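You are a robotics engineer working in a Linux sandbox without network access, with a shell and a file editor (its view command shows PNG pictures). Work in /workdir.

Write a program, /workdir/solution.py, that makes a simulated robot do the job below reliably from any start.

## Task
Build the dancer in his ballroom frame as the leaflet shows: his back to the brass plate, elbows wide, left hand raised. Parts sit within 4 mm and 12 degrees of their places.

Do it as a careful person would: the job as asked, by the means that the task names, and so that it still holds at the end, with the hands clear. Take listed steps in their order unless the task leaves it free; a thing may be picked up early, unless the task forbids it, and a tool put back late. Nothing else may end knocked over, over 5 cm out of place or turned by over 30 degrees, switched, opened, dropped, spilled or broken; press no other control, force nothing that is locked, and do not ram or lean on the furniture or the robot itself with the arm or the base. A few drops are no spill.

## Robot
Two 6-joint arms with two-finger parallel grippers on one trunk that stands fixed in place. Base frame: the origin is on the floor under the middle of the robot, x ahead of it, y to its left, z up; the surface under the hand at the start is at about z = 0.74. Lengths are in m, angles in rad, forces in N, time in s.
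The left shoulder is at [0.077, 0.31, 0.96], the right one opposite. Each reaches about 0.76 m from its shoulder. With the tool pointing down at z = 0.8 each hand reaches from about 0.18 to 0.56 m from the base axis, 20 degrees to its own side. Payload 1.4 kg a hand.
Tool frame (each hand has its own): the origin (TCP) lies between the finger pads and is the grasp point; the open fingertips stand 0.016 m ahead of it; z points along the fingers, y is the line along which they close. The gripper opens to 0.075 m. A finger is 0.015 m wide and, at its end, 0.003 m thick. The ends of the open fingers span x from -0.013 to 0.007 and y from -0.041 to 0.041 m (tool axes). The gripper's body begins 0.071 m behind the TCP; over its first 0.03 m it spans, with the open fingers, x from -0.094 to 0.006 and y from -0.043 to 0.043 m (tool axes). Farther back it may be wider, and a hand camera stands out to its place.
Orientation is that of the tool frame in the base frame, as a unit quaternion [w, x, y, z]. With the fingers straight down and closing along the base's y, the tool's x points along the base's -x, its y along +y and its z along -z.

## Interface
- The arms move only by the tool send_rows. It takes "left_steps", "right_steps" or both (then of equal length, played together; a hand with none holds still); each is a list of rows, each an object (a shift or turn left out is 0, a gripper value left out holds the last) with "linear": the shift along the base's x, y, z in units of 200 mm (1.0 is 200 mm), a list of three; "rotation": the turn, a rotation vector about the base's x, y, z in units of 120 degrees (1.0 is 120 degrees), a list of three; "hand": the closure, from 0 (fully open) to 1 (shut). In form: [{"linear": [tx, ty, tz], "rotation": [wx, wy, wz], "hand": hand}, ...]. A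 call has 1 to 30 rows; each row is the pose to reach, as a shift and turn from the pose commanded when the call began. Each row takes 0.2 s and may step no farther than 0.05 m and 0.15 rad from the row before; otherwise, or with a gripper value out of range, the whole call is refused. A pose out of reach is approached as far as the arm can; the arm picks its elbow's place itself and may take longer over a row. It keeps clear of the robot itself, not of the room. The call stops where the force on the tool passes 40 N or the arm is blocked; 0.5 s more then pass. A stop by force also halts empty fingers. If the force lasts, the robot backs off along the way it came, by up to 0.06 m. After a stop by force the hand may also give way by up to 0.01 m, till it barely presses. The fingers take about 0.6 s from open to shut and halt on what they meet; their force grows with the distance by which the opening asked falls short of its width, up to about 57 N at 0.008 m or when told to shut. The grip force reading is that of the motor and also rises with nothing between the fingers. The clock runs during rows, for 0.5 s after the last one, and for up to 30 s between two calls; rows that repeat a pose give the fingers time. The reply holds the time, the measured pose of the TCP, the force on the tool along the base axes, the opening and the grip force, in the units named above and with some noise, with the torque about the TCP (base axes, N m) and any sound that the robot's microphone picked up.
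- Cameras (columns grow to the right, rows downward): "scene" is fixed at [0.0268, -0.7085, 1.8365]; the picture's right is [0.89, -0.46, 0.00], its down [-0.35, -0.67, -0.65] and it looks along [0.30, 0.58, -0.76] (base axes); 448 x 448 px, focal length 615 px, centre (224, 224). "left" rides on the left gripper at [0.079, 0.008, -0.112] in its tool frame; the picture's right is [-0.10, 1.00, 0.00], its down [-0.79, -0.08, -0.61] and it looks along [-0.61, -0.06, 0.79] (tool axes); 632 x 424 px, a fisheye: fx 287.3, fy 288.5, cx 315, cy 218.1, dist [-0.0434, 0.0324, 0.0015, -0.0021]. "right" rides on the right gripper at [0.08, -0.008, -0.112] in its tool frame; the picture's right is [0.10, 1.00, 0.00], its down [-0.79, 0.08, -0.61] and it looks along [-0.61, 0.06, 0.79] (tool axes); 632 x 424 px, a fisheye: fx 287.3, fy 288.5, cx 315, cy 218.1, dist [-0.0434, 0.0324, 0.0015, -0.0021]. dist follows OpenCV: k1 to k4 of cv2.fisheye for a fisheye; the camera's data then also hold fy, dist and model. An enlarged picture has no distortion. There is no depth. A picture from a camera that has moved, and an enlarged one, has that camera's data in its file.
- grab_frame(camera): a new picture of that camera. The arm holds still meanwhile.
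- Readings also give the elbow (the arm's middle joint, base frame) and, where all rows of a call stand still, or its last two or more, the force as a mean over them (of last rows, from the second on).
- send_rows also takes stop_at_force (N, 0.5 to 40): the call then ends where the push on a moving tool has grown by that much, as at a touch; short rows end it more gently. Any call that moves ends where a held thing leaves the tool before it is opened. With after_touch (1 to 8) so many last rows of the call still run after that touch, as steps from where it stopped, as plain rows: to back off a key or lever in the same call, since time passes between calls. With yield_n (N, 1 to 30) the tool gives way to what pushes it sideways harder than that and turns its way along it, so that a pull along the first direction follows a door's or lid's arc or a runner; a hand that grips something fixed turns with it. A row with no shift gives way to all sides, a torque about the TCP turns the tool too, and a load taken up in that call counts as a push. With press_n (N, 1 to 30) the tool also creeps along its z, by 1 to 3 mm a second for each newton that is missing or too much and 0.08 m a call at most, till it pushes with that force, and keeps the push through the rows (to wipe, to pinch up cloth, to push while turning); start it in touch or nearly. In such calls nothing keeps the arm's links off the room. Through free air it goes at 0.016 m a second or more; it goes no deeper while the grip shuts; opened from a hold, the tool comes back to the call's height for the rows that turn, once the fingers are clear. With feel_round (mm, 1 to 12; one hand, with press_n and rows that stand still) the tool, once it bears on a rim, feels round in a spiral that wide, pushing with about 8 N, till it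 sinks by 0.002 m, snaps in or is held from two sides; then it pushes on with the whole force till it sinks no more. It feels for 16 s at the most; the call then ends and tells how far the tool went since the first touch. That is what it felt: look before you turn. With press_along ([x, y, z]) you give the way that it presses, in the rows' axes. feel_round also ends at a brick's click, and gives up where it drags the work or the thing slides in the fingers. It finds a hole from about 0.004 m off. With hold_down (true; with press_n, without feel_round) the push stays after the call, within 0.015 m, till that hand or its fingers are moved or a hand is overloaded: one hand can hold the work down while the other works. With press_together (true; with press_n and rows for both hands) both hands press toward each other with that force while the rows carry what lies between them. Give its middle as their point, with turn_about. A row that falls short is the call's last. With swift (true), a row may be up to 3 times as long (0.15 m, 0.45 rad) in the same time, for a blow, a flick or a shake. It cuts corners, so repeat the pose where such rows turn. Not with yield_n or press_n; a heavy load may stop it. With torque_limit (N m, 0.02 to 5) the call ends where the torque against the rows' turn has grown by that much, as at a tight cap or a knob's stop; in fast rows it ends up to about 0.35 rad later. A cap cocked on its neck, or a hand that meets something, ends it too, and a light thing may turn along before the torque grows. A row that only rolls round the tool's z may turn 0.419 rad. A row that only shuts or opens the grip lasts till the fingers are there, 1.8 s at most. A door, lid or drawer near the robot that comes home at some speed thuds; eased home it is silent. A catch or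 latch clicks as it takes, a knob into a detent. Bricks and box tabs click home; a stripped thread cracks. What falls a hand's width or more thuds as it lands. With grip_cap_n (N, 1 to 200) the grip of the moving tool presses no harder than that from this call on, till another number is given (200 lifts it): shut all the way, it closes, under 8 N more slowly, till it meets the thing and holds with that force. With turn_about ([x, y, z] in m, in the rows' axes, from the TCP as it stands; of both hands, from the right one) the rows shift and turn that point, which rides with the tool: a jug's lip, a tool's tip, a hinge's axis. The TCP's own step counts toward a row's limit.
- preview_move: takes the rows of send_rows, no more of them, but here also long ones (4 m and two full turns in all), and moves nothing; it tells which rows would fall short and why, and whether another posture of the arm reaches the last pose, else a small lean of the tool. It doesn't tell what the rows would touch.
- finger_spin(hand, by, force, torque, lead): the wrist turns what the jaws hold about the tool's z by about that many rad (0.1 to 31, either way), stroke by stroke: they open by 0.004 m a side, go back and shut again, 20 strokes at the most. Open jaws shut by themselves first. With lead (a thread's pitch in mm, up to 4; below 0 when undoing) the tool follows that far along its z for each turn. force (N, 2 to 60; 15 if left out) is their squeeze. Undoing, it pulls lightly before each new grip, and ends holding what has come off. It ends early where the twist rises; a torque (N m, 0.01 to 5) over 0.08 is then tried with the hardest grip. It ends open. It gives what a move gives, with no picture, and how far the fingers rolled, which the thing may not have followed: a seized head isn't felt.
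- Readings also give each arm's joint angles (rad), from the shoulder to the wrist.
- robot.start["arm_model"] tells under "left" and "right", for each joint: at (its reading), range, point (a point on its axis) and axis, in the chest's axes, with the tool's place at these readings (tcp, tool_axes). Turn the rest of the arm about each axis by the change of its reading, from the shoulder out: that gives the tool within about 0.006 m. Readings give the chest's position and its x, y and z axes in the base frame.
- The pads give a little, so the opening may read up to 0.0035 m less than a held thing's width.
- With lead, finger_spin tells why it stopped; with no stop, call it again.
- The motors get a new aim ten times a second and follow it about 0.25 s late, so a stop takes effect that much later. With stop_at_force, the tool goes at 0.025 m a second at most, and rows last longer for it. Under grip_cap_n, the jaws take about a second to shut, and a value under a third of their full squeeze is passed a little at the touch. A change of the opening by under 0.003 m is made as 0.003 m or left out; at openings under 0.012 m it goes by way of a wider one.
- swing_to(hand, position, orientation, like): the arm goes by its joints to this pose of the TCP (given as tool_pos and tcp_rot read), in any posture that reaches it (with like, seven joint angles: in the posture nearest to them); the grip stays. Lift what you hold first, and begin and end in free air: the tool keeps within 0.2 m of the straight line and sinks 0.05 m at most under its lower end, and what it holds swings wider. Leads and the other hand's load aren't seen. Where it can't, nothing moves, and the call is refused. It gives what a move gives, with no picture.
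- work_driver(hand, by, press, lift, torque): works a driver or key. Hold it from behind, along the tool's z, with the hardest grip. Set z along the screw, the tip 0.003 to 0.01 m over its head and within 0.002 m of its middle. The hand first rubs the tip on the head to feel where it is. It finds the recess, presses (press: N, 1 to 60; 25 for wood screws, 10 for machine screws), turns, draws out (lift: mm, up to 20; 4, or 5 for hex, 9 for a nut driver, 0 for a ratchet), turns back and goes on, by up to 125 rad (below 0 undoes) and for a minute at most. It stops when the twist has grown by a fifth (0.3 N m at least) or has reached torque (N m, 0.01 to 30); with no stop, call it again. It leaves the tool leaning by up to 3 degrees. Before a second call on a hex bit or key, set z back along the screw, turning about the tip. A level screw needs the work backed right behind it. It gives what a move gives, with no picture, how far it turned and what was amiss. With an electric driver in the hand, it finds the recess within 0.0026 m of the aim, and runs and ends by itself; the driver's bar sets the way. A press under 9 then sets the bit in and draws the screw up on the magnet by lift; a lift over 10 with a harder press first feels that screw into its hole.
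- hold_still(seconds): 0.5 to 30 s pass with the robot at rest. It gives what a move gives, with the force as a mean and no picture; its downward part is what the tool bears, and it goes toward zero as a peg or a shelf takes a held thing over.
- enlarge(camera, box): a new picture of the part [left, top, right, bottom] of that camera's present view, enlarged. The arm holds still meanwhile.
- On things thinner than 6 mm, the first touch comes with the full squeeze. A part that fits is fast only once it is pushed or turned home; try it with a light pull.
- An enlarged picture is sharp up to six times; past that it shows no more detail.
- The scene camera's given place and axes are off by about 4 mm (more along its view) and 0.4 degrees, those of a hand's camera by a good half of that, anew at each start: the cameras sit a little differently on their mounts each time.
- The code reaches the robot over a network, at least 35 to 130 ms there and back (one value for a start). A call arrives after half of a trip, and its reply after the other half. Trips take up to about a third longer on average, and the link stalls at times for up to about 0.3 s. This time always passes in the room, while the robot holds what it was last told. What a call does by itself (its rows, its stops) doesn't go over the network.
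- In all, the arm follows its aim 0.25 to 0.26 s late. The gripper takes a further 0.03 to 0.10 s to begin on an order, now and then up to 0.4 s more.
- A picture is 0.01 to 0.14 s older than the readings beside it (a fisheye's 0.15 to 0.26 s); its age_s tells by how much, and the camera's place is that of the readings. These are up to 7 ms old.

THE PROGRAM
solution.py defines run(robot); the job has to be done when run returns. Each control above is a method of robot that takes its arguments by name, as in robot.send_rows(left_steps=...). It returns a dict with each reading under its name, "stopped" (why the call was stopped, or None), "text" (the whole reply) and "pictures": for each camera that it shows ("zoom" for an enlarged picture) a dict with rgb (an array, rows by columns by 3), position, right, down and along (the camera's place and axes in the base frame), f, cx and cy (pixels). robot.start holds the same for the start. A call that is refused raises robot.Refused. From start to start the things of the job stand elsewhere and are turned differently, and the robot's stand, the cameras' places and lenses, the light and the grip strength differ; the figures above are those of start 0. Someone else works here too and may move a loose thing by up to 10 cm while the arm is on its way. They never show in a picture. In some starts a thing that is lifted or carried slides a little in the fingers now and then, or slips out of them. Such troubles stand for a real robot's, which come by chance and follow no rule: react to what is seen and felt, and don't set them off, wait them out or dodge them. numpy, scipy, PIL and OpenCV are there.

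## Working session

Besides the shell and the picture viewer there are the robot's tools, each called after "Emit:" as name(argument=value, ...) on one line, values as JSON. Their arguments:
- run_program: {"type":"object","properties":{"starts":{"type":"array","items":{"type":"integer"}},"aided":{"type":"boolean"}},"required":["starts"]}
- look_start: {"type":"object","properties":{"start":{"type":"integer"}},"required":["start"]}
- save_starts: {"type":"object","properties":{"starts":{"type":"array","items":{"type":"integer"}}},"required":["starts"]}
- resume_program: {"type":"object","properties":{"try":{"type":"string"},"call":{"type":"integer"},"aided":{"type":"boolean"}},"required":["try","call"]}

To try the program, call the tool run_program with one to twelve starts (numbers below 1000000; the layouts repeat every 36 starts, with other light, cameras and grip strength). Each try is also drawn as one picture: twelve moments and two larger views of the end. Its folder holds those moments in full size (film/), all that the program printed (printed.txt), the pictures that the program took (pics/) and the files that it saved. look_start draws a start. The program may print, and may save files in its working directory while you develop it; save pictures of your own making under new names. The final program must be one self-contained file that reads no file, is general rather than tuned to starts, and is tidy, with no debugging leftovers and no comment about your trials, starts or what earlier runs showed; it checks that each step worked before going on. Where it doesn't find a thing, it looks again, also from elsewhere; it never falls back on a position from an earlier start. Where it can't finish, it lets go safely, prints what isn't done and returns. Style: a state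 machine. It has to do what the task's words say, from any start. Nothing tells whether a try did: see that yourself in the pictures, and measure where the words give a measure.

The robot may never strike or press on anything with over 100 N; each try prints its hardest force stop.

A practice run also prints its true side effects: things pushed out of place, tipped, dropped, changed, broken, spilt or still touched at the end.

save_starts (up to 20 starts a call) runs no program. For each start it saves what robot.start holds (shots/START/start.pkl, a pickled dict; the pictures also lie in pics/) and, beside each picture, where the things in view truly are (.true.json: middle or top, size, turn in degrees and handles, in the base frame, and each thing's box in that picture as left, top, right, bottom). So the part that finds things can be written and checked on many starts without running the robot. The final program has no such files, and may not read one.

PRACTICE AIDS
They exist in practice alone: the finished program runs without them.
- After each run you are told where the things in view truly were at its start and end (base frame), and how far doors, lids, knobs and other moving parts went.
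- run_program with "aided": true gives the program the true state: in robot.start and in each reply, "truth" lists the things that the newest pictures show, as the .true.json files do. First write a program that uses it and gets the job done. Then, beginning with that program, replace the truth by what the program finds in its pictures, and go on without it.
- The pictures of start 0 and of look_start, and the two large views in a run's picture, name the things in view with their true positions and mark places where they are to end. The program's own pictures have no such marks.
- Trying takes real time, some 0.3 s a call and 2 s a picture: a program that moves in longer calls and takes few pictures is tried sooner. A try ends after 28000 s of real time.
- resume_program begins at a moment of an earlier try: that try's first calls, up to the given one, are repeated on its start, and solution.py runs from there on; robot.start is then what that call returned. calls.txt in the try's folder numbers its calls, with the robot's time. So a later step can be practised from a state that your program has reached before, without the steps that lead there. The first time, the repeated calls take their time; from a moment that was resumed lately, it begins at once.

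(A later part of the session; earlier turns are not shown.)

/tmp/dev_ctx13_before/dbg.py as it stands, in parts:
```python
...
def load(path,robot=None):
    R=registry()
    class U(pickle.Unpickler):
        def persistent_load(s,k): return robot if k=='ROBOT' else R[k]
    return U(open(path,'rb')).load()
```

```bash
cd /workdir; for s in 8 13 17; do echo "=== $s"; grep -B7 -A1 -n '^[a-z ]*: ' runs/037_start$s/log.txt | grep -v 'glided\|anchor\|found' | cut -c1-210; done
```

```text
=== 8
517-   examine 2 upper arm 0.75/125 0.75/124 0.16/-103 0.58/62 0.16/-96 5 best 0.75 moved [ 0.   0.1 -0.2  0.1 -6.4  0.7]
518-[1041 t=1884 real=3564 cpu=240 mem=400] DECIDE right upper arm 
519-[1041 t=1884 real=3567 cpu=243 mem=400] PUT_DOWN right upper arm left table c4.6 w20 rel0
520-   down [-2.1  1.3  1.8  6.9  3.1 -2.9]
521-[1052 t=1916 real=3617 cpu=244 mem=400] DECIDE right upper arm 
522-[1052 t=1916 real=3618 cpu=244 mem=400] APPROACH right upper arm left seat c0.7 w21 rel2
523-   examine 2 upper arm 0.03/-135 0.05/-126 0.04/-101 0.05/-124 0.04/-112 0.05/-134 29 best 0.04 moved [  54.5   -1.8   -0.6  148.5   36.2 3051.6]
524:right upper arm: the part is not where it was
525-[1066 t=1948 real=3659 cpu=247 mem=400] RECOVER right upper arm 
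--
635-   examine 2 raised hand 0.91/78 0.91/77 0.57/35 3 best 0.91 moved [ 0.3 -0.1  0.1 -0.8 -6.5  8. ]
636-    hole facing 0.40 scale 8295 sure 0.87 yaw -2.4
637-    hole facing 0.40 scale 8300 sure 0.87 yaw 0.0
638-[1524 t=2639 real=5039 cpu=334 mem=400] TAKE raised hand 
639-   width 14.2 13.8 miss [-1.   0.1 -1.1  5.6  0.4  3. ]
640-[1532 t=2658 real=5073 cpu=334 mem=400] GAUGE raised hand 
641-   examine 2 raised hand 0.07/-47 0.11/-41 0.13/-36 0.12/-37 0.09/-37 0.18/-34 39 best 0.14 moved [ -4.4  -1.6  11.7 317.6 506.9 145.4]
642:raised hand: the part is not to be seen in the fingers
643-[1535 t=2659 real=5079 cpu=335 mem=400] RECOVER raised hand 
644-[1542 t=2680 real=5105 cpu=336 mem=400] GAUGE raised hand 
645-   examine 2 raised hand 0.04/-39 0.06/-31 0.17/-28 0.04/-36 0.08/-33 0.11/-33 39 best 0.10 moved [  -1.5    6.2   23.1  893.7  207.9 -144.6]
646:raised hand: the part is not to be seen in the fingers
647-[1544 t=2680 real=5109 cpu=337 mem=400] RECOVER raised hand 
--
668-[1635 t=2840 real=5386 cpu=372 mem=400] PUT_DOWN raised hand left table c10.1 w13 rel0
669-   down [ 0.  -0.4  0.4  2.2 -4.7  3.7]
670-[1647 t=2869 real=5437 cpu=372 mem=400] DECIDE raised hand 
671-[1647 t=2869 real=5440 cpu=375 mem=400] APPROACH raised hand left seat c3.2 w27 rel2
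672-   examine 2 raised hand 0.87/68 0.88/69 0.23/-11 3 best 0.87 moved [ -1.    1.7  -0.4  -0.1  -1.8 -34.3]
673-[1659 t=2894 real=5475 cpu=376 mem=400] TAKE raised hand 
674-   width 26.7 9.0 miss [-0.6  1.5 -0.4 -1.6 -2.1  4.4]
675:raised hand: the fingers missed the part
676-[1667 t=2910 real=5496 cpu=377 mem=400] RECOVER raised hand 
677-[1669 t=2928 real=5522 cpu=384 mem=400] CHOOSE raised hand 
678-[1669 t=2928 real=5525 cpu=387 mem=400] APPROACH raised hand left seat c2.9 w26 rel2
679-   examine 2 raised hand 0.14/-25 0.12/-26 0.13/-27 0.14/-26 0.11/-32 0.14/-25 27 best 0.17 moved [  1.6  -7.1  -1.  -82.4  30.2 -22.5]
680:raised hand: the part is not where it was
681-[1679 t=2947 real=5557 cpu=389 mem=400] RECOVER raised hand 
--
752-   peg 2 level :0.78 upper :0.80 level :0.79 finger:0.75 finger:0.87 off [ 0.5  0.1 12.7  3.6 -6.4 -6.8] hold [  0.1  -0.1  -0.2 -12.5   3.8  10.7]
753-[1909 t=3374 real=6386 cpu=444 mem=400] THREAD level hand 
754-   tap [-1.9 -0.7 -3.1  6.7  7.9 -4.3]
755-   feel [0. 0.] 0.0 1 [ -0.7  -1.6  -4.8 -12.8  -7.4  -1.6]
756-   feel [0. 0.] 0.0 2 [  0.5  -3.   -6.9 -14.4 -12.1  -0.8]
757-   peg 2 level :0.77 upper :0.80 level :0.29 finger:0.76 finger:0.89 off [ -1.4  -2.9   2.6 -43.1 -20.7 -13.5] hold [  0.1  -0.1  -0.2 -15.   -2.8  12.4]
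758:level hand: the part or its peg is not where it should be
759-[1915 t=3384 real=6431 cpu=444 mem=400] RECOVER level hand 
=== 13
329-[639 t=1088 real=1999 cpu=113 mem=354] TAKE pelvis 
330-   width 8.0 7.0 miss [ 0.6  0.2 -0.3  3.5  2.   2.2]
331-[646 t=1102 real=2020 cpu=114 mem=354] GAUGE pelvis 
332-   examine 2 pelvis 0.75/94 0.75/96 2 best 0.75 moved [ 0.6 -0.2 -0.4 -4.  -3.5 -1. ]
333-[649 t=1103 real=2026 cpu=114 mem=354] DECIDE pelvis 
334-[649 t=1103 real=2026 cpu=114 mem=354] CARRY pelvis left seat c0.1 w8 rel2
335-   !! 651 send_rows stopped in row 6 (left hand): the held thing left the tool; the commanded pose is now the measured one []
336:pelvis: the left arm stopped short: stopped in row 6 (left hand): the held thing left the tool; the commanded pose is now the measured one
337-[651 t=1109 real=2035 cpu=114 mem=354] RECOVER pelvis 
--
373-   feel [1.  1.7] 0.0 1 [  0.3   1.9  -0.1 -14.4  19.9  -9.8]
374-   feel [-1.   1.7] 0.0 1 [ 0.1  1.5 -0.1 -5.7 13.3 -9.3]
375-   feel [-2.  0.] 0.0 1 [-1.   0.5 -0.2 -1.1 14.7 -8.9]
376-   feel [-1.  -1.7] 0.0 1 [-0.8 -0.4 -0.6 -3.1 14.8 -5.4]
377-   feel [ 1.  -1.7] 0.0 1 [ 0.6 -1.  -1.1 -7.4 19.4 -5.5]
378-   feel [ 1.  -1.7] 1.5 1 [  1.2  -2.   -7.5 -12.4  31.5  23.5]
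379-   peg 2 pelvis:0.87 thigh:0.72 thigh:0.74 finger:0.82 finger:0.85 off [-0.  -0.1  6.  -8.9 33.  24.6] hold [-0.4 -0.  -0.6 -7.5 10.  -2.1]
380:pelvis: the part or its peg is not where it should be
381-[790 t=1349 real=2439 cpu=139 mem=354] RECOVER pelvis 
382-   examine 2 pelvis 0.89/85 0.89/87 2 best 0.89 moved [  0.7  -0.1  -0.2   1.2   3.2 -21.1]
383-   unwedge True [ 0.   0.   0.  -8.9 36.2 18.6]
384-   drawn plinth 0.7802007433896326 0.7904690728836203 [ -0.7   0.4 -11.4]
385-   drawn plinth 0.7802007433896326 0.7992917170489864 [ -1.1  -0.1 -22.3]
386:pelvis: the part sticks on its peg
387-[807 t=1372 real=2498 cpu=139 mem=354] RECOVER pelvis 
=== 17
541-   feel [0.8 1.3] -4.5 1 [  0.1   1.6  -1.3  -0.9  -0.5 -79.4]
542-   feel [0.8 1.3] -6.0 1 [   0.3    0.9   -1.    -3.2    2.1 -102.8]
543-   feel [0.8 1.3] -7.5 1 [  -0.6    0.3   -0.9   -3.     6.4 -129.9]
544-   feel [0.8 1.3] -9.0 1 [   0.     0.7   -1.    -6.9    2.9 -159.3]
545-   feel [0.8 1.3] -10.5 1 [   0.3    0.1   -0.9   -3.4    1.1 -184.1]
546-   feel [0.8 1.3] -12.0 1 [   0.2    1.2   -0.6   -6.4   -0.8 -209. ]
547-   peg 2 right :0.49 chest:0.76 left s:0.86 finger:0.86 finger:0.84 off [ -0.5   1.5  27.3  -3.7  13.7 -15.6] hold [-0.4  0.1  0.7 -1.1 10.2 -5.4]
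548:right scapula: the hole does not find the peg
549-[1044 t=1924 real=3931 cpu=245 mem=407] RECOVER right scapula 
--
592-[1143 t=2089 real=4283 cpu=259 mem=407] TAKE left upper arm 
593-   width 21.8 20.1 miss [ 1.3 -0.1 -0.9  0.1  2.8  2.7]
594-[1150 t=2104 real=4306 cpu=259 mem=407] GAUGE left upper arm 
595-   examine 2 upper arm 0.76/121 0.75/121 0.18/-92 0.55/54 0.17/-100 5 best 0.76 moved [ 0.4  0.1  0.1  1.2  6.8 11.5]
596-[1153 t=2105 real=4314 cpu=259 mem=407] DECIDE left upper arm 
597-[1153 t=2105 real=4314 cpu=259 mem=407] CARRY left upper arm right seat c0.1 w21 rel2
598-   !! 1155 send_rows stopped in row 5 (right hand): the held thing left the tool; the commanded pose is now the measured one []
599:left upper arm: the right arm stopped short: stopped in row 5 (right hand): the held thing left the tool; the commanded pose is now the measured one
600-[1155 t=2115 real=4329 cpu=260 mem=407] RECOVER left upper arm 
--
659-[1464 t=2527 real=5180 cpu=333 mem=421] TAKE right upper arm 
660-   width 21.9 19.5 miss [ 0.  -0.5 -0.1 -3.3  2.4 13.5]
661-[1471 t=2542 real=5199 cpu=333 mem=421] GAUGE right upper arm 
662-   examine 2 upper arm 0.80/148 0.78/135 0.15/-107 0.63/83 0.11/-108 5 best 0.80 moved [-0.2 -0.5 -0.2  2.4  3.7 14. ]
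663-[1474 t=2543 real=5204 cpu=333 mem=421] DECIDE right upper arm 
664-[1474 t=2543 real=5204 cpu=333 mem=421] CARRY right upper arm left seat c0.1 w20 rel2
665-   peg 2 upper :0.30 plinth:0.94 chest:0.75 left s:0.70 right :0.68 finger:0.82 finger:0.78 off [ -1.4   0.8  34.1  14.8  70.  -27.7] hold [  1.    0.1   1.3   0.8 -74.8   2.4]
666:right upper arm: the part or its peg is not where it should be
667-[1484 t=2563 real=5242 cpu=334 mem=421] RECOVER right upper arm 
--
824-   peg 2 level :0.76 upper :0.71 level :0.70 finger:0.88 finger:0.83 off [ 0.3  1.1 12.1 -9.3 -4.9 -6.3] hold [ 0.1 -0.1  0.2 -4.3 -2.7 -3.8]
825-[1825 t=3224 real=6584 cpu=419 mem=421] THREAD level hand 
826-   tap [ -1.8  -0.1  -5.3 -12.3   4.1 -12.1]
827-   peg 2 level :0.78 upper :0.71 level :0.69 finger:0.91 finger:0.89 off [ -0.5  -1.4   7.3 -20.4 -64.3 -28.3] hold [ 0.1 -0.2  0.3 -5.6 -0.  -4.5]
828-   feel [0. 0.] 0.0 1 [  1.9  -0.5  -4.6 -12.3 -13.6  -9.1]
829-   feel [0. 0.] 0.0 2 [  5.5  -0.8  -7.3 -10.5 -30.8   1.8]
830-   peg 2 level :0.82 upper :0.55 level :0.33 finger:0.91 finger:0.85 off [ 5.3 -0.7  2.9 -8.6  9.4 -1.1] hold [ 0.1 -0.2  0.2 -9.   2.  -8.6]
831:level hand: the part or its peg is not where it should be
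832-[1834 t=3236 real=6632 cpu=420 mem=421] RECOVER level hand 
```

```bash
cd /workdir; sed -n 386,420p runs/037_start13/log.txt | cut -c1-200; echo ...; sed -n 628,700p runs/037_start8/log.txt | cut -c1-200 | grep -v 'glided\|anchor'; echo; grep -B6 -A2 -n '^[a-z ]*: ' runs/037_start9/log.txt | cut -c1-200
```

```text
pelvis: the part sticks on its peg
[807 t=1372 real=2498 cpu=139 mem=354] RECOVER pelvis 
[808 t=1375 real=2502 cpu=139 mem=354] VERIFY pelvis 
   examine 2 pelvis 0.92/198 0.92/191 0.92/193 0.92/197 4 best 0.92 moved [  0.3  -0.3   1.1   0.2 -46.7   7.8]
   verify True [ -0.   -0.4   1.2  -1.4 -46.4   5. ]
   seated [  1.1  -0.1   1.2   0.  -42.5   6.3] on plinth [  1.1  -7.6 150.7   0.  -42.5   6.3]
[811 t=1376 real=2506 cpu=140 mem=354] CHOOSE pelvis 
[811 t=1376 real=2508 cpu=142 mem=354] APPROACH lower waist ring left seat c2.5 w33 rel13
   examine 2 waist ring 0.84/113 0.84/113 2 best 0.84 moved [-0.8  0.6 -1.3 -0.8 13.1 -1.2]
[822 t=1398 real=2533 cpu=143 mem=354] TAKE lower waist ring 
   width 33.1 31.8 miss [-0.1  0.1 -1.1  3.8 -1.5  1.7]
[829 t=1413 real=2553 cpu=143 mem=354] GAUGE lower waist ring 
   examine 2 waist ring 0.81/69 0.81/69 2 best 0.81 moved [ 0.5  0.   0.2  1.1 -1.8 -1. ]
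[832 t=1414 real=2558 cpu=143 mem=354] DECIDE lower waist ring 
[832 t=1414 real=2558 cpu=143 mem=354] CARRY lower waist ring left seat c0.2 w33 rel2
   peg 2 waist :0.88 plinth:0.91 pelvis:0.84 finger:0.86 finger:0.91 off [ 0.9 -0.3 58.5 10.7 -0.5 -3.6] hold [ 0.1  0.1 -0.3  9.6  6.6 -3.3]
[842 t=1436 real=2599 cpu=145 mem=354] ALIGN lower waist ring 
   glided [-0.   0.3 52.5  0.6  0.9 -3.1]
   peg 2 waist :0.90 plinth:0.93 pelvis:0.83 finger:0.87 finger:0.92 off [-0.2 -0.2 52.3 -0.2  1.9 -4. ] hold [ 0.1  0.1 -0.2  8.6  6.7 -2. ]
   glided [-0.4 -0.1 47.1  1.4  3.6 -1.8]
   peg 2 waist :0.90 plinth:0.94 pelvis:0.79 finger:0.86 finger:0.93 off [-0.1  0.1 47.3  0.2  4.6  0.9] hold [ 0.1  0.1 -0.2  6.8  6.7 -0.8]
[850 t=1446 real=2619 cpu=145 mem=354] THREAD lower waist ring 
   tap [ 2.1 -0.2 -5.8 -3.9 -6.   0.2]
   peg 2 waist :0.90 plinth:0.97 pelvis:0.80 finger:0.87 finger:0.95 off [ -0.1  -0.   39.6  -7.2 -39.   10.6] hold [ 0.1  0.1 -0.   4.8  5.7  0.9]
   feel [0. 0.] 0.0 1 [-0.3  0.9 -6.2  4.7  7.9 -1.6]
   peg 2 waist :0.91 plinth:0.95 pelvis:0.80 finger:0.88 finger:0.91 off [-0.2  0.1 38.  12.7 11.2  3.4] hold [ 0.1  0.1 -0.1  3.6  3.7  2.7]
[858 t=1456 real=2654 cpu=146 mem=354] LOWER lower waist ring 
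   light 32.5 9.6
   lowered [ 0.9 -0.3 20.6 -5.3 -1.6 -3.3]
   lowered [ 0.4 -0.9  5.  -7.5 -5.9 -3.8]
   lowered [ 0.2 -0.9  0.2 -7.6 -6.1 -3.8]
   examine 2 waist ring 0.83/78 0.77/61 0.50/32 0.50/32 0.52/33 0.40/12 7 best 0.83 moved [-0.1  0.2 -0.4 -7.7  1.1  6.7]
   before letting go [ 0.7  0.1  0.4 -9.5  2.5  8.1]
[868 t=1479 real=2726 cpu=146 mem=354] VERIFY lower waist ring 
   examine 2 waist ring 0.81/100 0.80/96 0.65/71 0.36/25 4 best 0.81 moved [ 0.3 -0.2 -0.6  0.5 17.4  8. ]
...
   width 19.1 16.6 miss [ 0.4 -0.8 -0.1  2.4  0.2 -1.9]
[1508 t=2604 real=4973 cpu=330 mem=400] GAUGE raised hand 
   examine 1 raised hand 0.93/53 0.92/53 0.24/-6 3 best 0.93 moved [ 0.1  0.1 -0.1  6.7  0.  -4.7]
[1510 t=2606 real=4977 cpu=331 mem=400] DECIDE raised hand 
[1510 t=2606 real=4978 cpu=331 mem=400] OFFER raised hand left air c6.1 w18 rel0
[1516 t=2626 real=5014 cpu=333 mem=400] DECIDE raised hand 
[1516 t=2626 real=5014 cpu=334 mem=400] APPROACH raised hand right seat c3.8 w14 rel2
   examine 2 raised hand 0.91/78 0.91/77 0.57/35 3 best 0.91 moved [ 0.3 -0.1  0.1 -0.8 -6.5  8. ]
    hole facing 0.40 scale 8295 sure 0.87 yaw -2.4
    hole facing 0.40 scale 8300 sure 0.87 yaw 0.0
[1524 t=2639 real=5039 cpu=334 mem=400] TAKE raised hand 
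   width 14.2 13.8 miss [-1.   0.1 -1.1  5.6  0.4  3. ]
[1532 t=2658 real=5073 cpu=334 mem=400] GAUGE raised hand 
   examine 2 raised hand 0.07/-47 0.11/-41 0.13/-36 0.12/-37 0.09/-37 0.18/-34 39 best 0.14 moved [ -4.4  -1.6  11.7 317.6 506.9 145.4]
raised hand: the part is not to be seen in the fingers
[1535 t=2659 real=5079 cpu=335 mem=400] RECOVER raised hand 
[1542 t=2680 real=5105 cpu=336 mem=400] GAUGE raised hand 
   examine 2 raised hand 0.04/-39 0.06/-31 0.17/-28 0.04/-36 0.08/-33 0.11/-33 39 best 0.10 moved [  -1.5    6.2   23.1  893.7  207.9 -144.6]
raised hand: the part is not to be seen in the fingers
[1544 t=2680 real=5109 cpu=337 mem=400] RECOVER raised hand 
[1547 t=2690 real=5120 cpu=338 mem=400] CHOOSE raised hand 
[1547 t=2690 real=5120 cpu=338 mem=400] SEEK raised hand 
   found raised hand attempt 0 share 0.92 [ 461.4 -287.5  746.3]
[1588 t=2727 real=5194 cpu=343 mem=400] CHOOSE raised hand 
[1588 t=2727 real=5198 cpu=347 mem=400] APPROACH raised hand right air c11.9 w18 rel0
   examine 2 raised hand 0.86/73 0.92/78 0.48/29 3 best 0.92 moved [  1.1  -1.2   0.   -3.3   4.8 105.1]
[1598 t=2750 real=5226 cpu=348 mem=400] TAKE raised hand 
   width 17.9 15.4 miss [ 0.5 -2.7 -0.2  7.2 -0.5  3.2]
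[1608 t=2775 real=5253 cpu=349 mem=400] GAUGE raised hand 
   examine 2 raised hand 0.93/71 0.93/71 0.19/-5 3 best 0.93 moved [ -0.7  -0.2   1.5 -20.    3.9  41.7]
[1611 t=2776 real=5258 cpu=349 mem=400] DECIDE raised hand 
[1611 t=2776 real=5267 cpu=358 mem=400] OFFER raised hand right air c16.4 w16 rel0
[1616 t=2799 real=5303 cpu=358 mem=400] DECIDE raised hand 
[1616 t=2799 real=5315 cpu=370 mem=400] APPROACH raised hand left table c12.5 w14 rel0
   examine 2 raised hand 0.90/62 0.90/62 0.45/17 3 best 0.90 moved [ 0.4 -0.2  0.2  1.2 -4.  -8.2]
[1624 t=2824 real=5353 cpu=370 mem=400] TAKE raised hand 
   width 14.0 12.3 miss [-0.8 -0.4 -0.2 -2.  -5.  -2.6]
[1632 t=2839 real=5380 cpu=370 mem=400] GAUGE raised hand 
   examine 2 raised hand 0.82/51 0.82/51 0.51/10 3 best 0.82 moved [ -0.    0.1  -0.1   2.9  11.7 -12.5]
[1635 t=2840 real=5385 cpu=371 mem=400] DECIDE raised hand 
[1635 t=2840 real=5386 cpu=372 mem=400] PUT_DOWN raised hand left table c10.1 w13 rel0
   down [ 0.  -0.4  0.4  2.2 -4.7  3.7]
[1647 t=2869 real=5437 cpu=372 mem=400] DECIDE raised hand 
[1647 t=2869 real=5440 cpu=375 mem=400] APPROACH raised hand left seat c3.2 w27 rel2
   examine 2 raised hand 0.87/68 0.88/69 0.23/-11 3 best 0.87 moved [ -1.    1.7  -0.4  -0.1  -1.8 -34.3]
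[1659 t=2894 real=5475 cpu=376 mem=400] TAKE raised hand 
   width 26.7 9.0 miss [-0.6  1.5 -0.4 -1.6 -2.1  4.4]
raised hand: the fingers missed the part
[1667 t=2910 real=5496 cpu=377 mem=400] RECOVER raised hand 
[1669 t=2928 real=5522 cpu=384 mem=400] CHOOSE raised hand 
[1669 t=2928 real=5525 cpu=387 mem=400] APPROACH raised hand left seat c2.9 w26 rel2
   examine 2 raised hand 0.14/-25 0.12/-26 0.13/-27 0.14/-26 0.11/-32 0.14/-25 27 best 0.17 moved [  1.6  -7.1  -1.  -82.4  30.2 -22.5]
raised hand: the part is not where it was
[1679 t=2947 real=5557 cpu=389 mem=400] RECOVER raised hand 
[1681 t=2957 real=5570 cpu=390 mem=400] REVIEW raised hand 
   review plinth:0.70 shoe:0.72 shoe:0.72 shin:0.74 shin:0.75 thigh:0.74 thigh:0.79 pelvis:0.81 waist ring:0.73 waist ring:0.49 chest:0.76 left scapula:0.75 right scapul:0.53 upper arm:0.76 upper arm:
[1689 t=2968 real=5590 cpu=391 mem=400] CHOOSE raised hand 
[1689 t=2968 real=5590 cpu=391 mem=400] SEEK raised hand 
   found raised hand attempt 0 share 0.93 [397.8  66.8 746. ]
[1749 t=3044 real=5754 cpu=404 mem=400] CHOOSE raised hand 
[1749 t=3044 real=5757 cpu=406 mem=400] APPROACH raised hand left air c8.7 w16 rel0
   examine 2 raised hand 0.88/76 0.88/76 0.48/28 3 best 0.88 moved [  0.1  -0.4   0.9  -2.9  -7.2 -15.7]
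[1759 t=3068 real=5797 cpu=408 mem=400] TAKE raised hand 
   width 16.0 14.1 miss [ 0.4  0.6 -0.8  0.1 -1.   0.6]
[1766 t=3083 real=5821 cpu=409 mem=400] GAUGE raised hand 
   examine 2 raised hand 0.88/63 0.88/62 0.31/2 3 best 0.88 moved [ -0.1   0.2   0.6   4.9  11.4 -69. ]
[1769 t=3084 real=5828 cpu=409 mem=400] DECIDE raised hand 
[1769 t=3084 real=5829 cpu=410 mem=400] OFFER raised hand left air c4.7 w15 rel0
[1775 t=3102 real=5865 cpu=410 mem=400] DECIDE raised hand 
[1775 t=3102 real=5865 cpu=410 mem=400] APPROACH raised hand right seat c2.6 w12 rel2
   examine 2 raised hand 0.83/64 0.81/63 0.41/17 3 best 0.83 moved [-0.7  0.   0.   0.2  0.8 22.3]
[1783 t=3115 real=5894 cpu=411 mem=400] TAKE raised hand 
   width 12.0 10.8 miss [-0.1  0.  -0.7  0.2 -4.4  1.2]

756-   examine 2 level hand 0.79/114 0.77/111 0.22/-30 0.68/82 0.16/-43 5 best 0.79 moved [  0.9  -0.5   0.2  -3.1 -16.3   4.7]
757-[1524 t=2878 real=5688 cpu=325 mem=376] TAKE level hand 
758-   width 10.0 8.3 miss [ 1.3  1.  -0.3 -1.   2.8  5.9]
759-[1531 t=2894 real=5720 cpu=325 mem=376] GAUGE level hand 
760-   examine 2 level hand 0.80/79 0.81/81 0.30/-5 0.67/56 0.31/-2 5 best 0.80 moved [ -1.7  -0.3   0.5 -16.7   1.   22.1]
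761-[1534 t=2895 real=5729 cpu=326 mem=376] DECIDE level hand 
762:level hand: no way is known to bring the part to its peg
763-[1534 t=2895 real=5740 cpu=336 mem=376] RECOVER level hand 
764-[1539 t=2916 real=5779 cpu=337 mem=376] GAUGE level hand 
765-   examine 2 level hand 0.80/78 0.79/75 0.31/2 0.65/54 0.32/2 5 best 0.80 moved [ -0.2   0.2  -0.    4.   11.2 -17.5]
766-[1545 t=2936 real=5829 cpu=347 mem=376] DECIDE level hand 
767:level hand: no way is known to bring the part to its peg
768-[1545 t=2936 real=5840 cpu=357 mem=376] RECOVER level hand 
769-[1551 t=2960 real=5883 cpu=359 mem=376] GAUGE level hand 
770-   examine 2 level hand 0.83/89 0.81/87 0.35/3 0.71/69 0.32/-1 5 best 0.83 moved [ -0.3   0.   -0.4 -13.9  -1.9   1.6]
771-[1556 t=2970 real=5907 cpu=361 mem=376] DECIDE level hand 
772:level hand: no way is known to bring the part to its peg
773-[1556 t=2970 real=5918 cpu=371 mem=376] RECOVER level hand 
774-[1561 t=2992 real=5954 cpu=372 mem=376] SET_ASIDE level hand 
```

```bash
cd /workdir/dev; sed -n 140,437p k_plan.py
```

```text
@functools.cache
def grips(kind):
    return Grips(SHAPES[kind], [grip for centre, lines, cost in PINCHES[kind] for line in lines for grip in
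                                pinch(SHAPES[kind], np.multiply(centre, MM), line, cost, PADS[:3] if len(lines) > 7 else PADS)])


def improvise(shape, T, space, random, count=2500):
    """Grips made up for a part that lies awkwardly: from above, no deeper than the ground lets them, and opened less."""
    points, normals, _ = shape.skin(1.2 * MM)
    lines = unit((normals[random.integers(len(points), size=count)] @ T[:3, :3].T + 0.15 * random.normal(size=(count, 3))) * [1, 1, 0.5])
    rotations = frame(lines, -EZ)[..., [1, 2, 0]] @ about(1, random.uniform(-60, 60, count) * DEG)
    rotations = np.where(random.random((count, 1, 1)) < 0.5, rotations, rotations @ about(2, np.pi))
    pads = random.uniform((-4, 0, 2), (4, 0, 12), (count, 3))[..., None] * MM
    for tool in pose(rotations, apply(T, points[random.integers(len(points), size=count)]) - (rotations @ pads)[..., 0]):
        hold, width, _, _ = bite(points, inverse(T) @ tool)
        low = min(space.above(SOLID_FINGERS[side], T @ hold @ jaw(side, width + play)) for side in (1, -1) for play in (0, 8 * MM))
        hold, width, met, askew = bite(points, inverse(T) @ shifted(T @ hold, max(1.2 * MM - low, 0) * EZ))
        if askew < 0.25 and (angle := max(slant(normals[side], hold[:3, 1]) for side in met)) < 32 * DEG:
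            rim = min(np.ptp(apply(inverse(hold), points[side])[:, 0]) for side in met)
            yield hold, width, 2 + (angle / (20 * DEG)) ** 2 + (askew / 0.2) ** 2 + (1 - rim / (5 * MM)).clip(0), 8 * MM


def upright(ups):
    """The rotations that turn these directions upward."""
    return np.swapaxes(frame(ups, [0.8, 0.5, 0.33]), 1, 2)


def resting(kind, up):
    """The rotations in which a part may be put down, to be taken anew; among them the one nearest to its present up."""
    limb = [EZ, -EZ, EY, -EY]
    ups = {'left scapula': [-EZ, (0.7, 0, 0.7), (0, -0.7, 0.7), EY], 'right scapula': [-EZ, (-0.7, 0, 0.7), (0, -0.7, 0.7), EY],
           'level hand': [(0.25, 0, 1), EY, -EY], 'raised hand': [EZ, EX, -EX], 'chest': [EZ, EY, -EY], 'upper arm': limb,
           'level forearm': limb, 'waist ring': [EZ, -EZ], 'neck ring': [EZ, -EZ], 'shoe': [EZ, EX, -EX]}.get(kind, [EZ])
    steady = rests(SHAPES[kind])
    return upright(steady[np.unique((np.array(ups + [up]) @ steady.T).argmax(1))])


# ---------------------------------------------------------------- planning how a part gets to its seat

STAND_OFF, BACK_OFF, LIFT = 18 * MM, 40 * MM, 25 * MM
ON_PEG, THREADED = 5 * MM, 9 * MM    # depths from which a hole has surely found its peg, and from which the fingers may let go
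REGRIP_COST, LAST_RESORT, DETOUR_COST = 4.0, 10.0, 40.0    # of one more grip, of too small a margin, and of a way on that isn't known yet


def penalty(margin, least, enough):
    """A cost that rises as a margin shrinks. Below the least it is that of a last resort, and soon endless."""
    return np.where(margin > least / 4, 2 * ((enough - margin) / (enough - least)).clip(0) ** 2 + LAST_RESORT * (margin < least), np.inf)


def varied(poses, costs, count):
    """The numbers of cheap poses that differ from each other."""
    costs, chosen = costs.copy(), []
    while len(chosen) < count and np.isfinite(costs.min()):
        chosen.append(costs.argmin())
        shift, angle = gap(poses, poses[chosen[-1]])
        costs += (1 - shift / 0.015 - angle / 0.7).clip(0) * 2
        costs[chosen[-1]] = np.inf
    return chosen


class Plan:
    """The next move of a part: which arm holds it how, and where it goes.
    way 'seat': the goal is a seat in the bearer's axes, and the fingers let go at the release height above it.
    way 'table' or 'air': the goal is a pose in the room, in which the part is taken anew."""

    def __init__(self, cost, part, arm, table, grip, way, goal, release=0.0):
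        self.cost, self.part, self.arm, self.way, self.goal, self.release = cost, part, arm, way, goal, release
        self.hold, self.width, self.opening = table.poses[grip], table.widths[grip], table.openings[grip]


class Planner:
    """Finds grips with which a part can be taken and set on its peg, if need be by way of the table or of the other hand."""

    def __init__(self, room):
        self.room = room

    def reach(self, arm, tools, leeways=0):
        """The cost of tool poses for the joints."""
        return penalty(slack(arm.hand.joints(tools, rough=True)) + 15 * leeways, 0.05, 0.25)

    def at_rest(self, arm, space, T, table, costs):
        """The costs of taking or leaving a part in a pose with each grip."""
        tools, openings = T @ table.poses, table.openings
        ways = [tools, backed(tools, BACK_OFF / 2), backed(tools, BACK_OFF), shifted(tools, LIFT * EZ)]
        costs = costs + np.max([self.reach(arm, way, table.leeways) for way in ways], 0)
        clear = np.full(len(tools), FAR)
        for way in ways[:4 if space.balls is None else 3]:
            k = np.flatnonzero(np.isfinite(costs) & (clear > -1 * MM))
            if len(k):
                clear[k] = np.min([clear[k], space.hand_clear(way[k], openings[k], 8 * MM), space.arm_clear(arm.hand, way[k])], 0)
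        return costs + penalty(clear + table.leeways, 1.5 * MM, 7 * MM)

    def at_seat(self, arm, space, step, seat, table, costs):
        """The costs of setting a part on its peg with each grip, and how high above its seat each would let go."""
        def tools_at(height, k):
            return shifted(seat, height * EZ) @ table.poses[k]

        alive, best, release = np.flatnonzero(np.isfinite(costs)), np.full(len(costs), np.inf), np.zeros(len(costs))
        clear, strain = np.full(len(costs), 8 * MM), np.zeros(len(costs))
        least = max(step.length - THREADED, 1.5 * MM)
        for height in [step.length + STAND_OFF, step.length + 8 * MM, step.length, *np.linspace(least, 1.5 * MM, int(least / 0.012) + 2)]:
            strain[alive] = np.maximum(strain[alive], self.reach(arm, tools_at(height, alive), table.leeways[alive]))
            alive = alive[np.isfinite(strain[alive]) & (clear[alive] > 0)]
            if not len(alive):
                break
            tools, widths, leeways = tools_at(height, alive), table.widths[alive], table.leeways[alive]
            clear[alive] = np.minimum(clear[alive], np.minimum(space.hand_clear(tools, widths, 8 * MM), space.arm_clear(arm.hand, tools)) + leeways)
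            if height <= least:
                free = np.min([clear[alive]] + [space.hand_clear(backed(tools, d), widths + 7 * MM, 8 * MM) + leeways
                                                for d in (0, 0.012, 0.025, BACK_OFF)], 0)
                cost = penalty(free, 1 * MM, 6 * MM) + np.maximum(strain[alive], self.reach(arm, backed(tools, BACK_OFF / 2), leeways)) \
                    + height / 0.025 + (height / 0.04) ** 2
                better = cost < best[alive]
                best[alive[better]], release[alive[better]] = cost[better], height
        return costs + best, release

    def taking(self, part, table):
        """The costs for each arm to come to hold the part with each grip."""
        room, holder = self.room, self.room.holder(part)
        if holder is None:
            space = room.space(without=[part])
            return np.array([self.at_rest(arm, space, self.lying(part, space), table, table.costs) for arm in room.arms])
        leaving = [item for d in (0, BACK_OFF / 2) for item in hand_outline(backed(holder.tool, d), holder.opening + 8 * MM)]
        space = room.space(holder.other, without=[part], extra=leaving)
        return np.array([np.where(table.leeways, 0, np.inf) if arm is holder else
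                         self.at_rest(arm, space, part.pose, table, np.where(table.leeways, np.inf, table.costs + 2)) for arm in room.arms])

    def lying(self, part, space):
        """The pose of a loose part, set on the ground if it seems to be just above or below it."""
        points = apply(part.pose, part.shape.hull)
        hover = (points[:, 2] - space.ground(points, -3 * MM)).min()
        return shifted(part.pose, -hover * EZ) if hover < 3 * MM else part.pose

    def plan(self, part, step, bearer, avoid=()):
        """The cheapest plan for a part, or None. avoid: arms and grips that were tried before."""
        room, holder = self.room, self.room.holder(part)
        space, table = room.space(without=[part]), grips(part.kind).and_taken(holder) if holder else grips(part.kind)
        taking = self.taking(part, table)
        if not holder and ((taking < 3).sum() < 12 or len(avoid) > 3):
            if found := list(improvise(part.shape, self.lying(part, space), space, room.random)):
                table = table.plus(**vars(Grips(part.shape, found)))
                taking = self.taking(part, table)
        if not np.isfinite(taking.min()):
            return None
        dislike = np.zeros_like(taking)
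        for arm, hold in avoid:
            shift, angle = gap(table.poses, hold)
            dislike[room.arms.index(arm)] += 2 * ((shift < 12 * MM) & (angle < 25 * DEG))
        if holder:
            dislike[room.arms.index(holder), -1] = max(dislike[room.arms.index(holder), -1] - 2, 0)

        def direct(wanted):
            """The best plan without a regrip, and the costs of seating the part with each of the wanted grips."""
            found = np.array([[self.at_seat(arm, space, step, bearer.pose @ seat, table, costs) for seat in step.seats]
                              for arm, costs in zip(room.arms, np.where(wanted, 0, np.inf))])
            total = (taking + dislike)[:, None] + found[:, :, 0]
            side, seat, grip = np.unravel_index(total.argmin(), total.shape)
            return Plan(total.min(), part, room.arms[side], table, grip, 'seat', step.seats[seat], found[side, seat, 1, grip]), found[:, :, 0].min(1)

        plans = [direct(taking < taking.min() + REGRIP_COST)[0]]
        if plans[0].cost > taking.min() + REGRIP_COST + 1:
            plans[0], holding = direct(np.ones_like(taking, bool))
            anew = dislike + table.costs + np.where(table.leeways, np.inf, REGRIP_COST)
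            for regrips in (1, 2, 3):
                plans += [plan for way in (self.by_air, self.by_table) for plan in way(part, space, table, taking + dislike, holding + anew)]
                if regrips == 3 or min(plan.cost for plan in plans) < taking.min() + (regrips + 2) * REGRIP_COST:
                    break
                holding = np.minimum(holding, self.foresee(part, table, holding + anew)).clip(max=DETOUR_COST if regrips > 1 else np.inf)
        best = min(plans, key=lambda plan: plan.cost)
        return best if np.isfinite(best.cost) else None

    def foresee(self, part, table, onward):
        """A guess at what it costs to go on from each grip by way of one more regrip.
        onward: the costs of taking the part anew with each grip and going on from there."""
        costs = np.full_like(onward, np.inf)
        for side in (0, 1):
            for last in varied(table.poses, onward[1 - side], 10):
                taker = Space([item for d in (0, 0.02) for item in hand_outline(backed(table.poses[last], d), table.openings[last])])
                clear = taker.hand_clear(table.poses, table.widths + 8 * MM, 9 * MM)
                costs[side] = np.minimum(costs[side], onward[1 - side, last] + 2 + penalty(clear, 3 * MM, 8 * MM))
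        for rotation in resting(part.kind, part.pose[2, :3]):
            tools = pose(rotation, -(part.shape.hull @ rotation[2]).min() * EZ) @ table.poses
            lowest = np.min([apply(T, shape.hull)[..., 2].min(1) for shape, T in hand_outline(tools, table.openings)], 0)
            there = penalty(lowest, 0.5 * MM, 3 * MM) + penalty(-0.6 - tools[:, 2, 2], 0.1, 0.3)
            costs = np.minimum(costs, there + (there + onward).min())
        return costs

    def leave(self, part):
        """A plan to put a held part down anywhere, if need be from a little above the table; or None."""
        holder = self.room.holder(part)
        table = grips(part.kind).and_taken(holder)
        taking = np.full((2, len(table.poses)), np.inf)
        taking[self.room.arms.index(holder), -1] = 0
        space = self.room.space(without=[part])
        plans = [plan for drop in (0, 3, 10) for plan in self.by_table(part, space, table, taking, np.zeros_like(taking), drop * MM)]
        return min(plans, key=lambda plan: plan.cost + plan.release / MM, default=None)

    def tamping(self, part, height):
        """An arm, and its tool's pose in the part's axes, for pushing a part that far down its peg with the shut
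        fingertips; or None. They bear on an upward face, well inside its rim and near the hole."""
        room, count = self.room, 4000
        points, normals, _ = part.shape.skin(1.2 * MM)
        points = points[normals[:, 2] > 0.8]
        around_it = cKDTree(points).query_ball_point(points, 2.5 * MM, return_length=True)
        k = room.random.integers(len(points), size=count)
        rotations = frame(-sphere(2 * count)[:count], [0.3, 0.9, 0.1]) @ about(2, room.random.uniform(0, 2 * np.pi, count))
        corners = ring(square(6 * MM, 2.4 * MM), 13.4 * MM) @ np.swapaxes(rotations, 1, 2)
        touches = pose(rotations, points[k] - corners[np.arange(count), corners[..., 2].argmin(1)])
        costs = np.linalg.norm(points[k, :2], axis=1) / (5 * MM) + 3 * (1 - around_it[k] / around_it.max())
        costs += penalty(Space([(part.shape, np.eye(4))]).hand_clear(shifted(touches, 3 * MM * EZ), np.zeros(count), 4 * MM), 0.5 * MM, 1.5 * MM)
        space, tools, found = room.space(without=[part]), part.pose @ touches, []
        ways = [shifted(tools, -(height + 1 * MM) * EZ)] + [backed(shifted(tools, 5 * MM * EZ), d) for d in (0, BACK_OFF / 2, BACK_OFF)]
        for arm in room.arms:
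            total = costs + np.max([self.reach(arm, way) for way in ways], 0)
            k = np.argsort(total)[:600]
            clear = np.min([np.minimum(space.hand_clear(way[k], np.zeros(len(k)), 6 * MM), space.arm_clear(arm.hand, way[k])) for way in ways], 0)
            total = total[k] + penalty(clear, 0.7 * MM, 4 * MM)
            found.append((total.min(), arm, touches[k[total.argmin()]]))
        cost, arm, touch = min(found, key=lambda item: item[0])
        return (arm, touch) if np.isfinite(cost) else None

    def by_air(self, part, space, table, taking, onward):
        """Plans in which the other hand takes the part over."""
        pairs = []
        for side in (0, 1):
            lasts = np.array(varied(table.poses, onward[1 - side], 120))
            for first in varied(table.poses, taking[side], 20 if len(lasts) else 0):
                giver = Space([item for d, more in ((0, 0), (0, 8 * MM), (BACK_OFF / 2, 8 * MM))
                               for item in hand_outline(backed(table.poses[first], d), table.widths[first] + more)])
                clear = np.min([giver.hand_clear(backed(table.poses[lasts], d), table.openings[lasts], 9 * MM) for d in (0, 0.02)], 0)
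                costs = taking[side, first] + onward[1 - side, lasts] + penalty(clear, 2.5 * MM, 8 * MM)
                pairs += [(costs[k], side, first, lasts[k]) for k in np.argsort(costs)[:3] if np.isfinite(costs[k])]
        for cost, side, first, last in sorted(pairs)[:12]:
            meeting = self.meeting(self.room.arms[side], space, table.poses[[first, last]], table.openings[last])
            if meeting is not None:
                return [Plan(cost, part, self.room.arms[side], table, first, 'air', meeting)]
        return []

    def meeting(self, giver, space, holds, opening):
        """A pose for a part in which two hands can hold it at once, or None."""
        room, count = self.room, 20000
        arms = giver, giver.other
        places = pose(Rotation.random(count, room.random).as_matrix(), room.random.uniform((0.26, -0.2, 0.84), (0.45, 0.25, 1.12), (count, 3)))
        costs = 4 * places[:, 2, 3] + sum(self.reach(arm, backed(places @ hold, d)) for arm, hold in zip(arms, holds) for d in (0, BACK_OFF))
        for k in np.argsort(costs)[:min(150, np.isfinite(costs).sum())]:
            tools = places[k] @ holds
            ways = [np.stack([tool, backed(tool, BACK_OFF)]) for tool in tools]
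            if all(min(space.hand_clear(way, opening).min(), space.arm_clear(arm.hand, way, ball_centres(other.side, other.hand.joints(tool))).min())
                   > 18 * MM for arm, other, way, tool in zip(arms, arms[::-1], ways, tools[::-1])):
                return places[k]
        return None

    def places(self, part, space, rotations):
        """Poses, with these rotations and any turn about the upright, in which a part might be put down on free places of the table."""
        room, shape = self.room, part.shape
        spots = flat_poses(room.table.T, np.arange(-0.12, 0.25, 0.015), np.arange(-0.45, 0.46, 0.015))[:, :3, 3]
        spots[:, 2] = space.ground(spots)
        points = space.bundles.reshape(-1, 3)
        points = points[(points[:, 2] > TABLE_HEIGHT + MAT_HEIGHT + 0.5 * MM) & (points[:, 2] < 1.1)]
        low = points[:, 2] < TABLE_HEIGHT + 0.05
        free = np.min([cKDTree(points[low, :2]).query(spots[:, :2])[0], cKDTree(points[~low, :2]).query(spots[:, :2])[0] - 0.035,
                       np.abs(space.off_mats(spots)) + 0.012], 0) - shape.radius
        chosen = []
        for want in ((0.3, 0.02), (0.4, 0.0), (0.33, -0.14), (0.4, 0.2), (0.38, 0.36), (0.3, 0.3)):
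            merit = np.minimum(free, 0.05) - 0.25 * np.linalg.norm(spots[:, :2] - want, axis=1)
            merit[free < 0.015] = -np.inf
            if np.isfinite(merit.max()):
                chosen.append(merit.argmax())
                free[np.linalg.norm(spots - spots[chosen[-1]], axis=1) < 0.03] = 0
        rotations = (about(2, np.arange(12) * 30 * DEG) @ rotations[:, None]).reshape(-1, 3, 3)
        offsets = -rotations @ shape.middle
        offsets[:, 2] = -(rotations[:, 2] @ shape.hull.T).min(1)
        return pose(rotations, spots[chosen][:, None] + offsets).reshape(-1, 4, 4)

    def by_table(self, part, space, table, taking, onward, drop=0.0):
        """Plans in which the part is put down first; with a drop, it is let go that high by a hand that points down.
        The costs of a place are guessed low, and checked once it looks best."""
        rotations = upright(-inverse(part.T)[None, :3, 2]) if drop else resting(part.kind, part.pose[2, :3])
        arms, places, checked = self.room.arms, shifted(self.places(part, space, rotations), drop * EZ), set()
        costs = np.full((2, len(places), len(table.poses)), np.inf, np.float32)
        useful = np.flatnonzero((taking.min(0) < taking.min() + 6) | (onward.min(0) < onward.min() + 6))
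        for p, place in enumerate(places):
            k = useful[table.poses[useful, :3, 2] @ place[2, :3] < -0.3]
            k = k[apply(place @ table.poses[k], PALM.hull)[..., 2].min(1) > space.ground(place[:3, 3]) + 5 * MM]
            for side, arm in enumerate(arms):
                costs[side, p, k] = self.reach(arm, place @ table.poses[k])
        for _ in range(80 if len(places) else 0):
            total = taking[:, None] + costs + (costs + onward[:, None]).min((0, 2))[:, None]
            side, p, grip = np.unravel_index(total.argmin(), total.shape)
            if not np.isfinite(total.min()):
                break
            if p in checked:
                return [Plan(total.min(), part, arms[side], table, grip, 'table', shifted(places[p], -drop * EZ), drop)]
            checked.add(p)
            for side, arm in enumerate(arms):
                costs[side, p] = self.at_rest(arm, space, places[p], table, np.where(np.isfinite(costs[side, p]), 0, np.inf))
        return []
```

```bash
cd /workdir; cat dev/pc.py dev/vs.py; ls runs/037_start8/v | awk '$1>"1500" && $1<"1548"' | tr '\n' ' '; sed -n 1522,1545p runs/037_start8/calls.txt | cut -c1-200
```

```text
"""pc.py RUN call... -> pics/t.png with the program's own pictures at those calls"""
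import sys,glob,cv2,numpy as np
def find(run,n):
    L=[l.split() for l in open(f'/workdir/runs/{run}/calls.txt')]
    calls=[int(l[0]) for l in L if l and l[0].isdigit() and l[-1] in('grab_frame','enlarge')]
    fs=[f for f in sorted(glob.glob(f'/workdir/runs/{run}/pics/*.png'),key=lambda f:int(f.split('/')[-1].split('_')[0])) if '/000_' not in f]
    return dict(zip(calls[::-1],fs[::-1]))[n]
if __name__=='__main__':
    ims=[]
    for a in sys.argv[1:]:
        if 'start' in a: run=a;continue
        f=find(run,int(a));print(f);i=cv2.imread(f);s=min(632/i.shape[1],424/i.shape[0]);i=cv2.resize(i,None,fx=s,fy=s,interpolation=cv2.INTER_AREA)
        i=np.pad(i,((0,424-i.shape[0]),(0,632-i.shape[1]),(0,0)));cv2.putText(i,run[-7:]+' '+a,(3,14),0,0.5,(0,255,255),1);ims.append(i)
    if len(ims)>1 and len(ims)%2: ims.append(ims[0]*0)
    cv2.imwrite('/workdir/pics/t.png',ims[0] if len(ims)==1 else np.vstack([np.hstack(ims[k:k+2]) for k in range(0,len(ims),2)]))
import cv2,numpy as np,sys
d=sys.argv[1];ims=[cv2.imread(f'/workdir/runs/{d}/v/{int(n):04d}.jpg') for n in sys.argv[2:]]
ims=[cv2.resize(i,None,fx=min(900/i.shape[1],450/i.shape[0]),fy=min(900/i.shape[1],450/i.shape[0]),interpolation=cv2.INTER_AREA) for i in ims]
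ims=[np.pad(i,((0,450-i.shape[0]),(0,900-i.shape[1]),(0,0))) for i in ims]
for i,n in zip(ims,sys.argv[2:]): cv2.putText(i,n,(3,14),0,0.5,(0,255,255),1)
if len(ims)>1 and len(ims)%2: ims.append(ims[0]*0)
cv2.imwrite('/workdir/pics/t.png',ims[0] if len(ims)==1 else np.vstack([np.hstack(ims[k:k+2]) for k in range(0,len(ims),2)]))
1501.jpg 1505.jpg 1510.jpg 1524.jpg 1528.jpg 1522 2638.8 s hold_still
1523 2638.8 s enlarge
1524 2638.9 s enlarge
1525 2643.0 s send_rows
1526 2644.0 s hold_still
1527 2644.1 s enlarge
1528 2644.2 s enlarge
1529 2648.0 s send_rows
1530 2653.6 s send_rows
1531 2654.4 s send_rows
1532 2658.3 s send_rows
1533 2659.4 s hold_still
1534 2659.4 s enlarge
1535 2659.5 s enlarge
1536 2661.3 s send_rows
1537 2665.4 s send_rows
1538 2669.3 s send_rows
1539 2676.3 s send_rows
1540 2679.2 s send_rows
1541 2680.3 s hold_still
1542 2680.3 s grab_frame
1543 2680.6 s enlarge
1544 2680.7 s enlarge
1545 2682.4 s send_rows
```

```bash
cd /workdir/dev; python pc.py 037_start8 1527 1528 1534 1535 1543 1544; python - <<'EOF'
import pickle
R=pickle.load(open('/workdir/runs/037_start8/replies.pkl','rb'))
print(type(R), len(R) if hasattr(R,'__len__') else '')
EOF
sed -n 1,60p dbg.py
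```

```text
/workdir/runs/037_start8/pics/1599_zoom.png
/workdir/runs/037_start8/pics/1600_zoom.png
/workdir/runs/037_start8/pics/1606_zoom.png
/workdir/runs/037_start8/pics/1607_zoom.png
/workdir/runs/037_start8/pics/1615_zoom.png
/workdir/runs/037_start8/pics/1616_zoom.png
<class 'tuple'> 3
"""dev harness: call counting, checkpoints"""
import pickle,io,time,os,sys,resource
import numpy as np
from b_shape import Shape
def registry():
    R={}
    for mod in list(sys.modules.values()):
        if getattr(mod,'__file__',None) and '/workdir/dev/' in mod.__file__ and os.path.basename(mod.__file__)[1]=='_':
            for k,v in vars(mod).items():
                if isinstance(v,Shape): R[k]=v
                elif isinstance(v,(list,dict)) and k.isupper():
                    for kk,vv in (v.items() if isinstance(v,dict) else enumerate(v)):
                        if isinstance(vv,Shape): R[f'{k}/{kk}']=vv
    return R
class Spy:
    def __init__(s,robot,first=0):
        s.robot=robot;s.start=robot.start;s.Refused=robot.Refused;s.n=first;s.last=robot.start;s.t0=time.time();s.clock=0
    def __getattr__(s,name):
        f=getattr(s.robot,name)
        def call(**k):
            r=f(**k);s.n+=1;s.last=r;s.clock=r.get('clock',s.clock)
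            if not isinstance(s.robot,Replay):
                with open('replies.pkl','ab') as out: pickle.dump((s.n,name,{**r,'pictures':{c:{**p,'rgb':None} for c,p in r.get('pictures',{}).items()}}),out)
            if r.get('stopped') or 'short' in r.get('text',''): print('   !!',s.n,name,r.get('stopped'),[l for l in r['text'].split('\n') if 'short' in l])
            for l in r.get('text','').split('\n'):
                if 'sound' in l.lower() or 'heard' in l.lower(): print('   !!',s.n,l)
            return r
        return call
    def stamp(s): return f"[{s.n} t={s.clock:.0f} real={time.time()-s.t0:.0f} cpu={time.process_time():.0f} mem={resource.getrusage(0).ru_maxrss//1024}]"
class Diverged(Exception): pass
class Replay:
    """serves the recorded replies of a run from call n+1 on"""
    class Refused(Exception): pass
    def __init__(s,run,n=0):
        s.run,s.n,s.replies=run,n,{}
        with open(f'/workdir/runs/{run}/replies.pkl','rb') as f:
            while f.peek(1):
                k,name,r=pickle.load(f);s.replies[k]=name,r
        p=f'/workdir/runs/{run}/start.pkl';s.start=pickle.load(open(p,'rb')) if os.path.exists(p) else None
    def __getattr__(s,name):
        def call(**k):
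            import pc,cv2
            s.n+=1
            if s.n not in s.replies or s.replies[s.n][0]!=name: raise Diverged((s.n,name))
            r=s.replies[s.n][1]
            if name in('grab_frame','enlarge'): r={**r,'pictures':{c:{**p,'rgb':cv2.imread(pc.find(s.run,s.n))[...,::-1]} for c,p in r['pictures'].items()}}
            return r
        return call
def dump(obj,path):
    ids={id(v):k for k,v in registry().items()}
    class P(pickle.Pickler):
        def persistent_id(s,o):
            if isinstance(o,Spy): return 'ROBOT'
            if isinstance(o,Shape): return ids.get(id(o))
    with open(path,'wb') as f: P(f).dump(obj)
def load(path,robot=None):
    R=registry()
    class U(pickle.Unpickler):
        def persistent_load(s,k): return robot if k=='ROBOT' else R[k]
    return U(open(path,'rb')).load()
```

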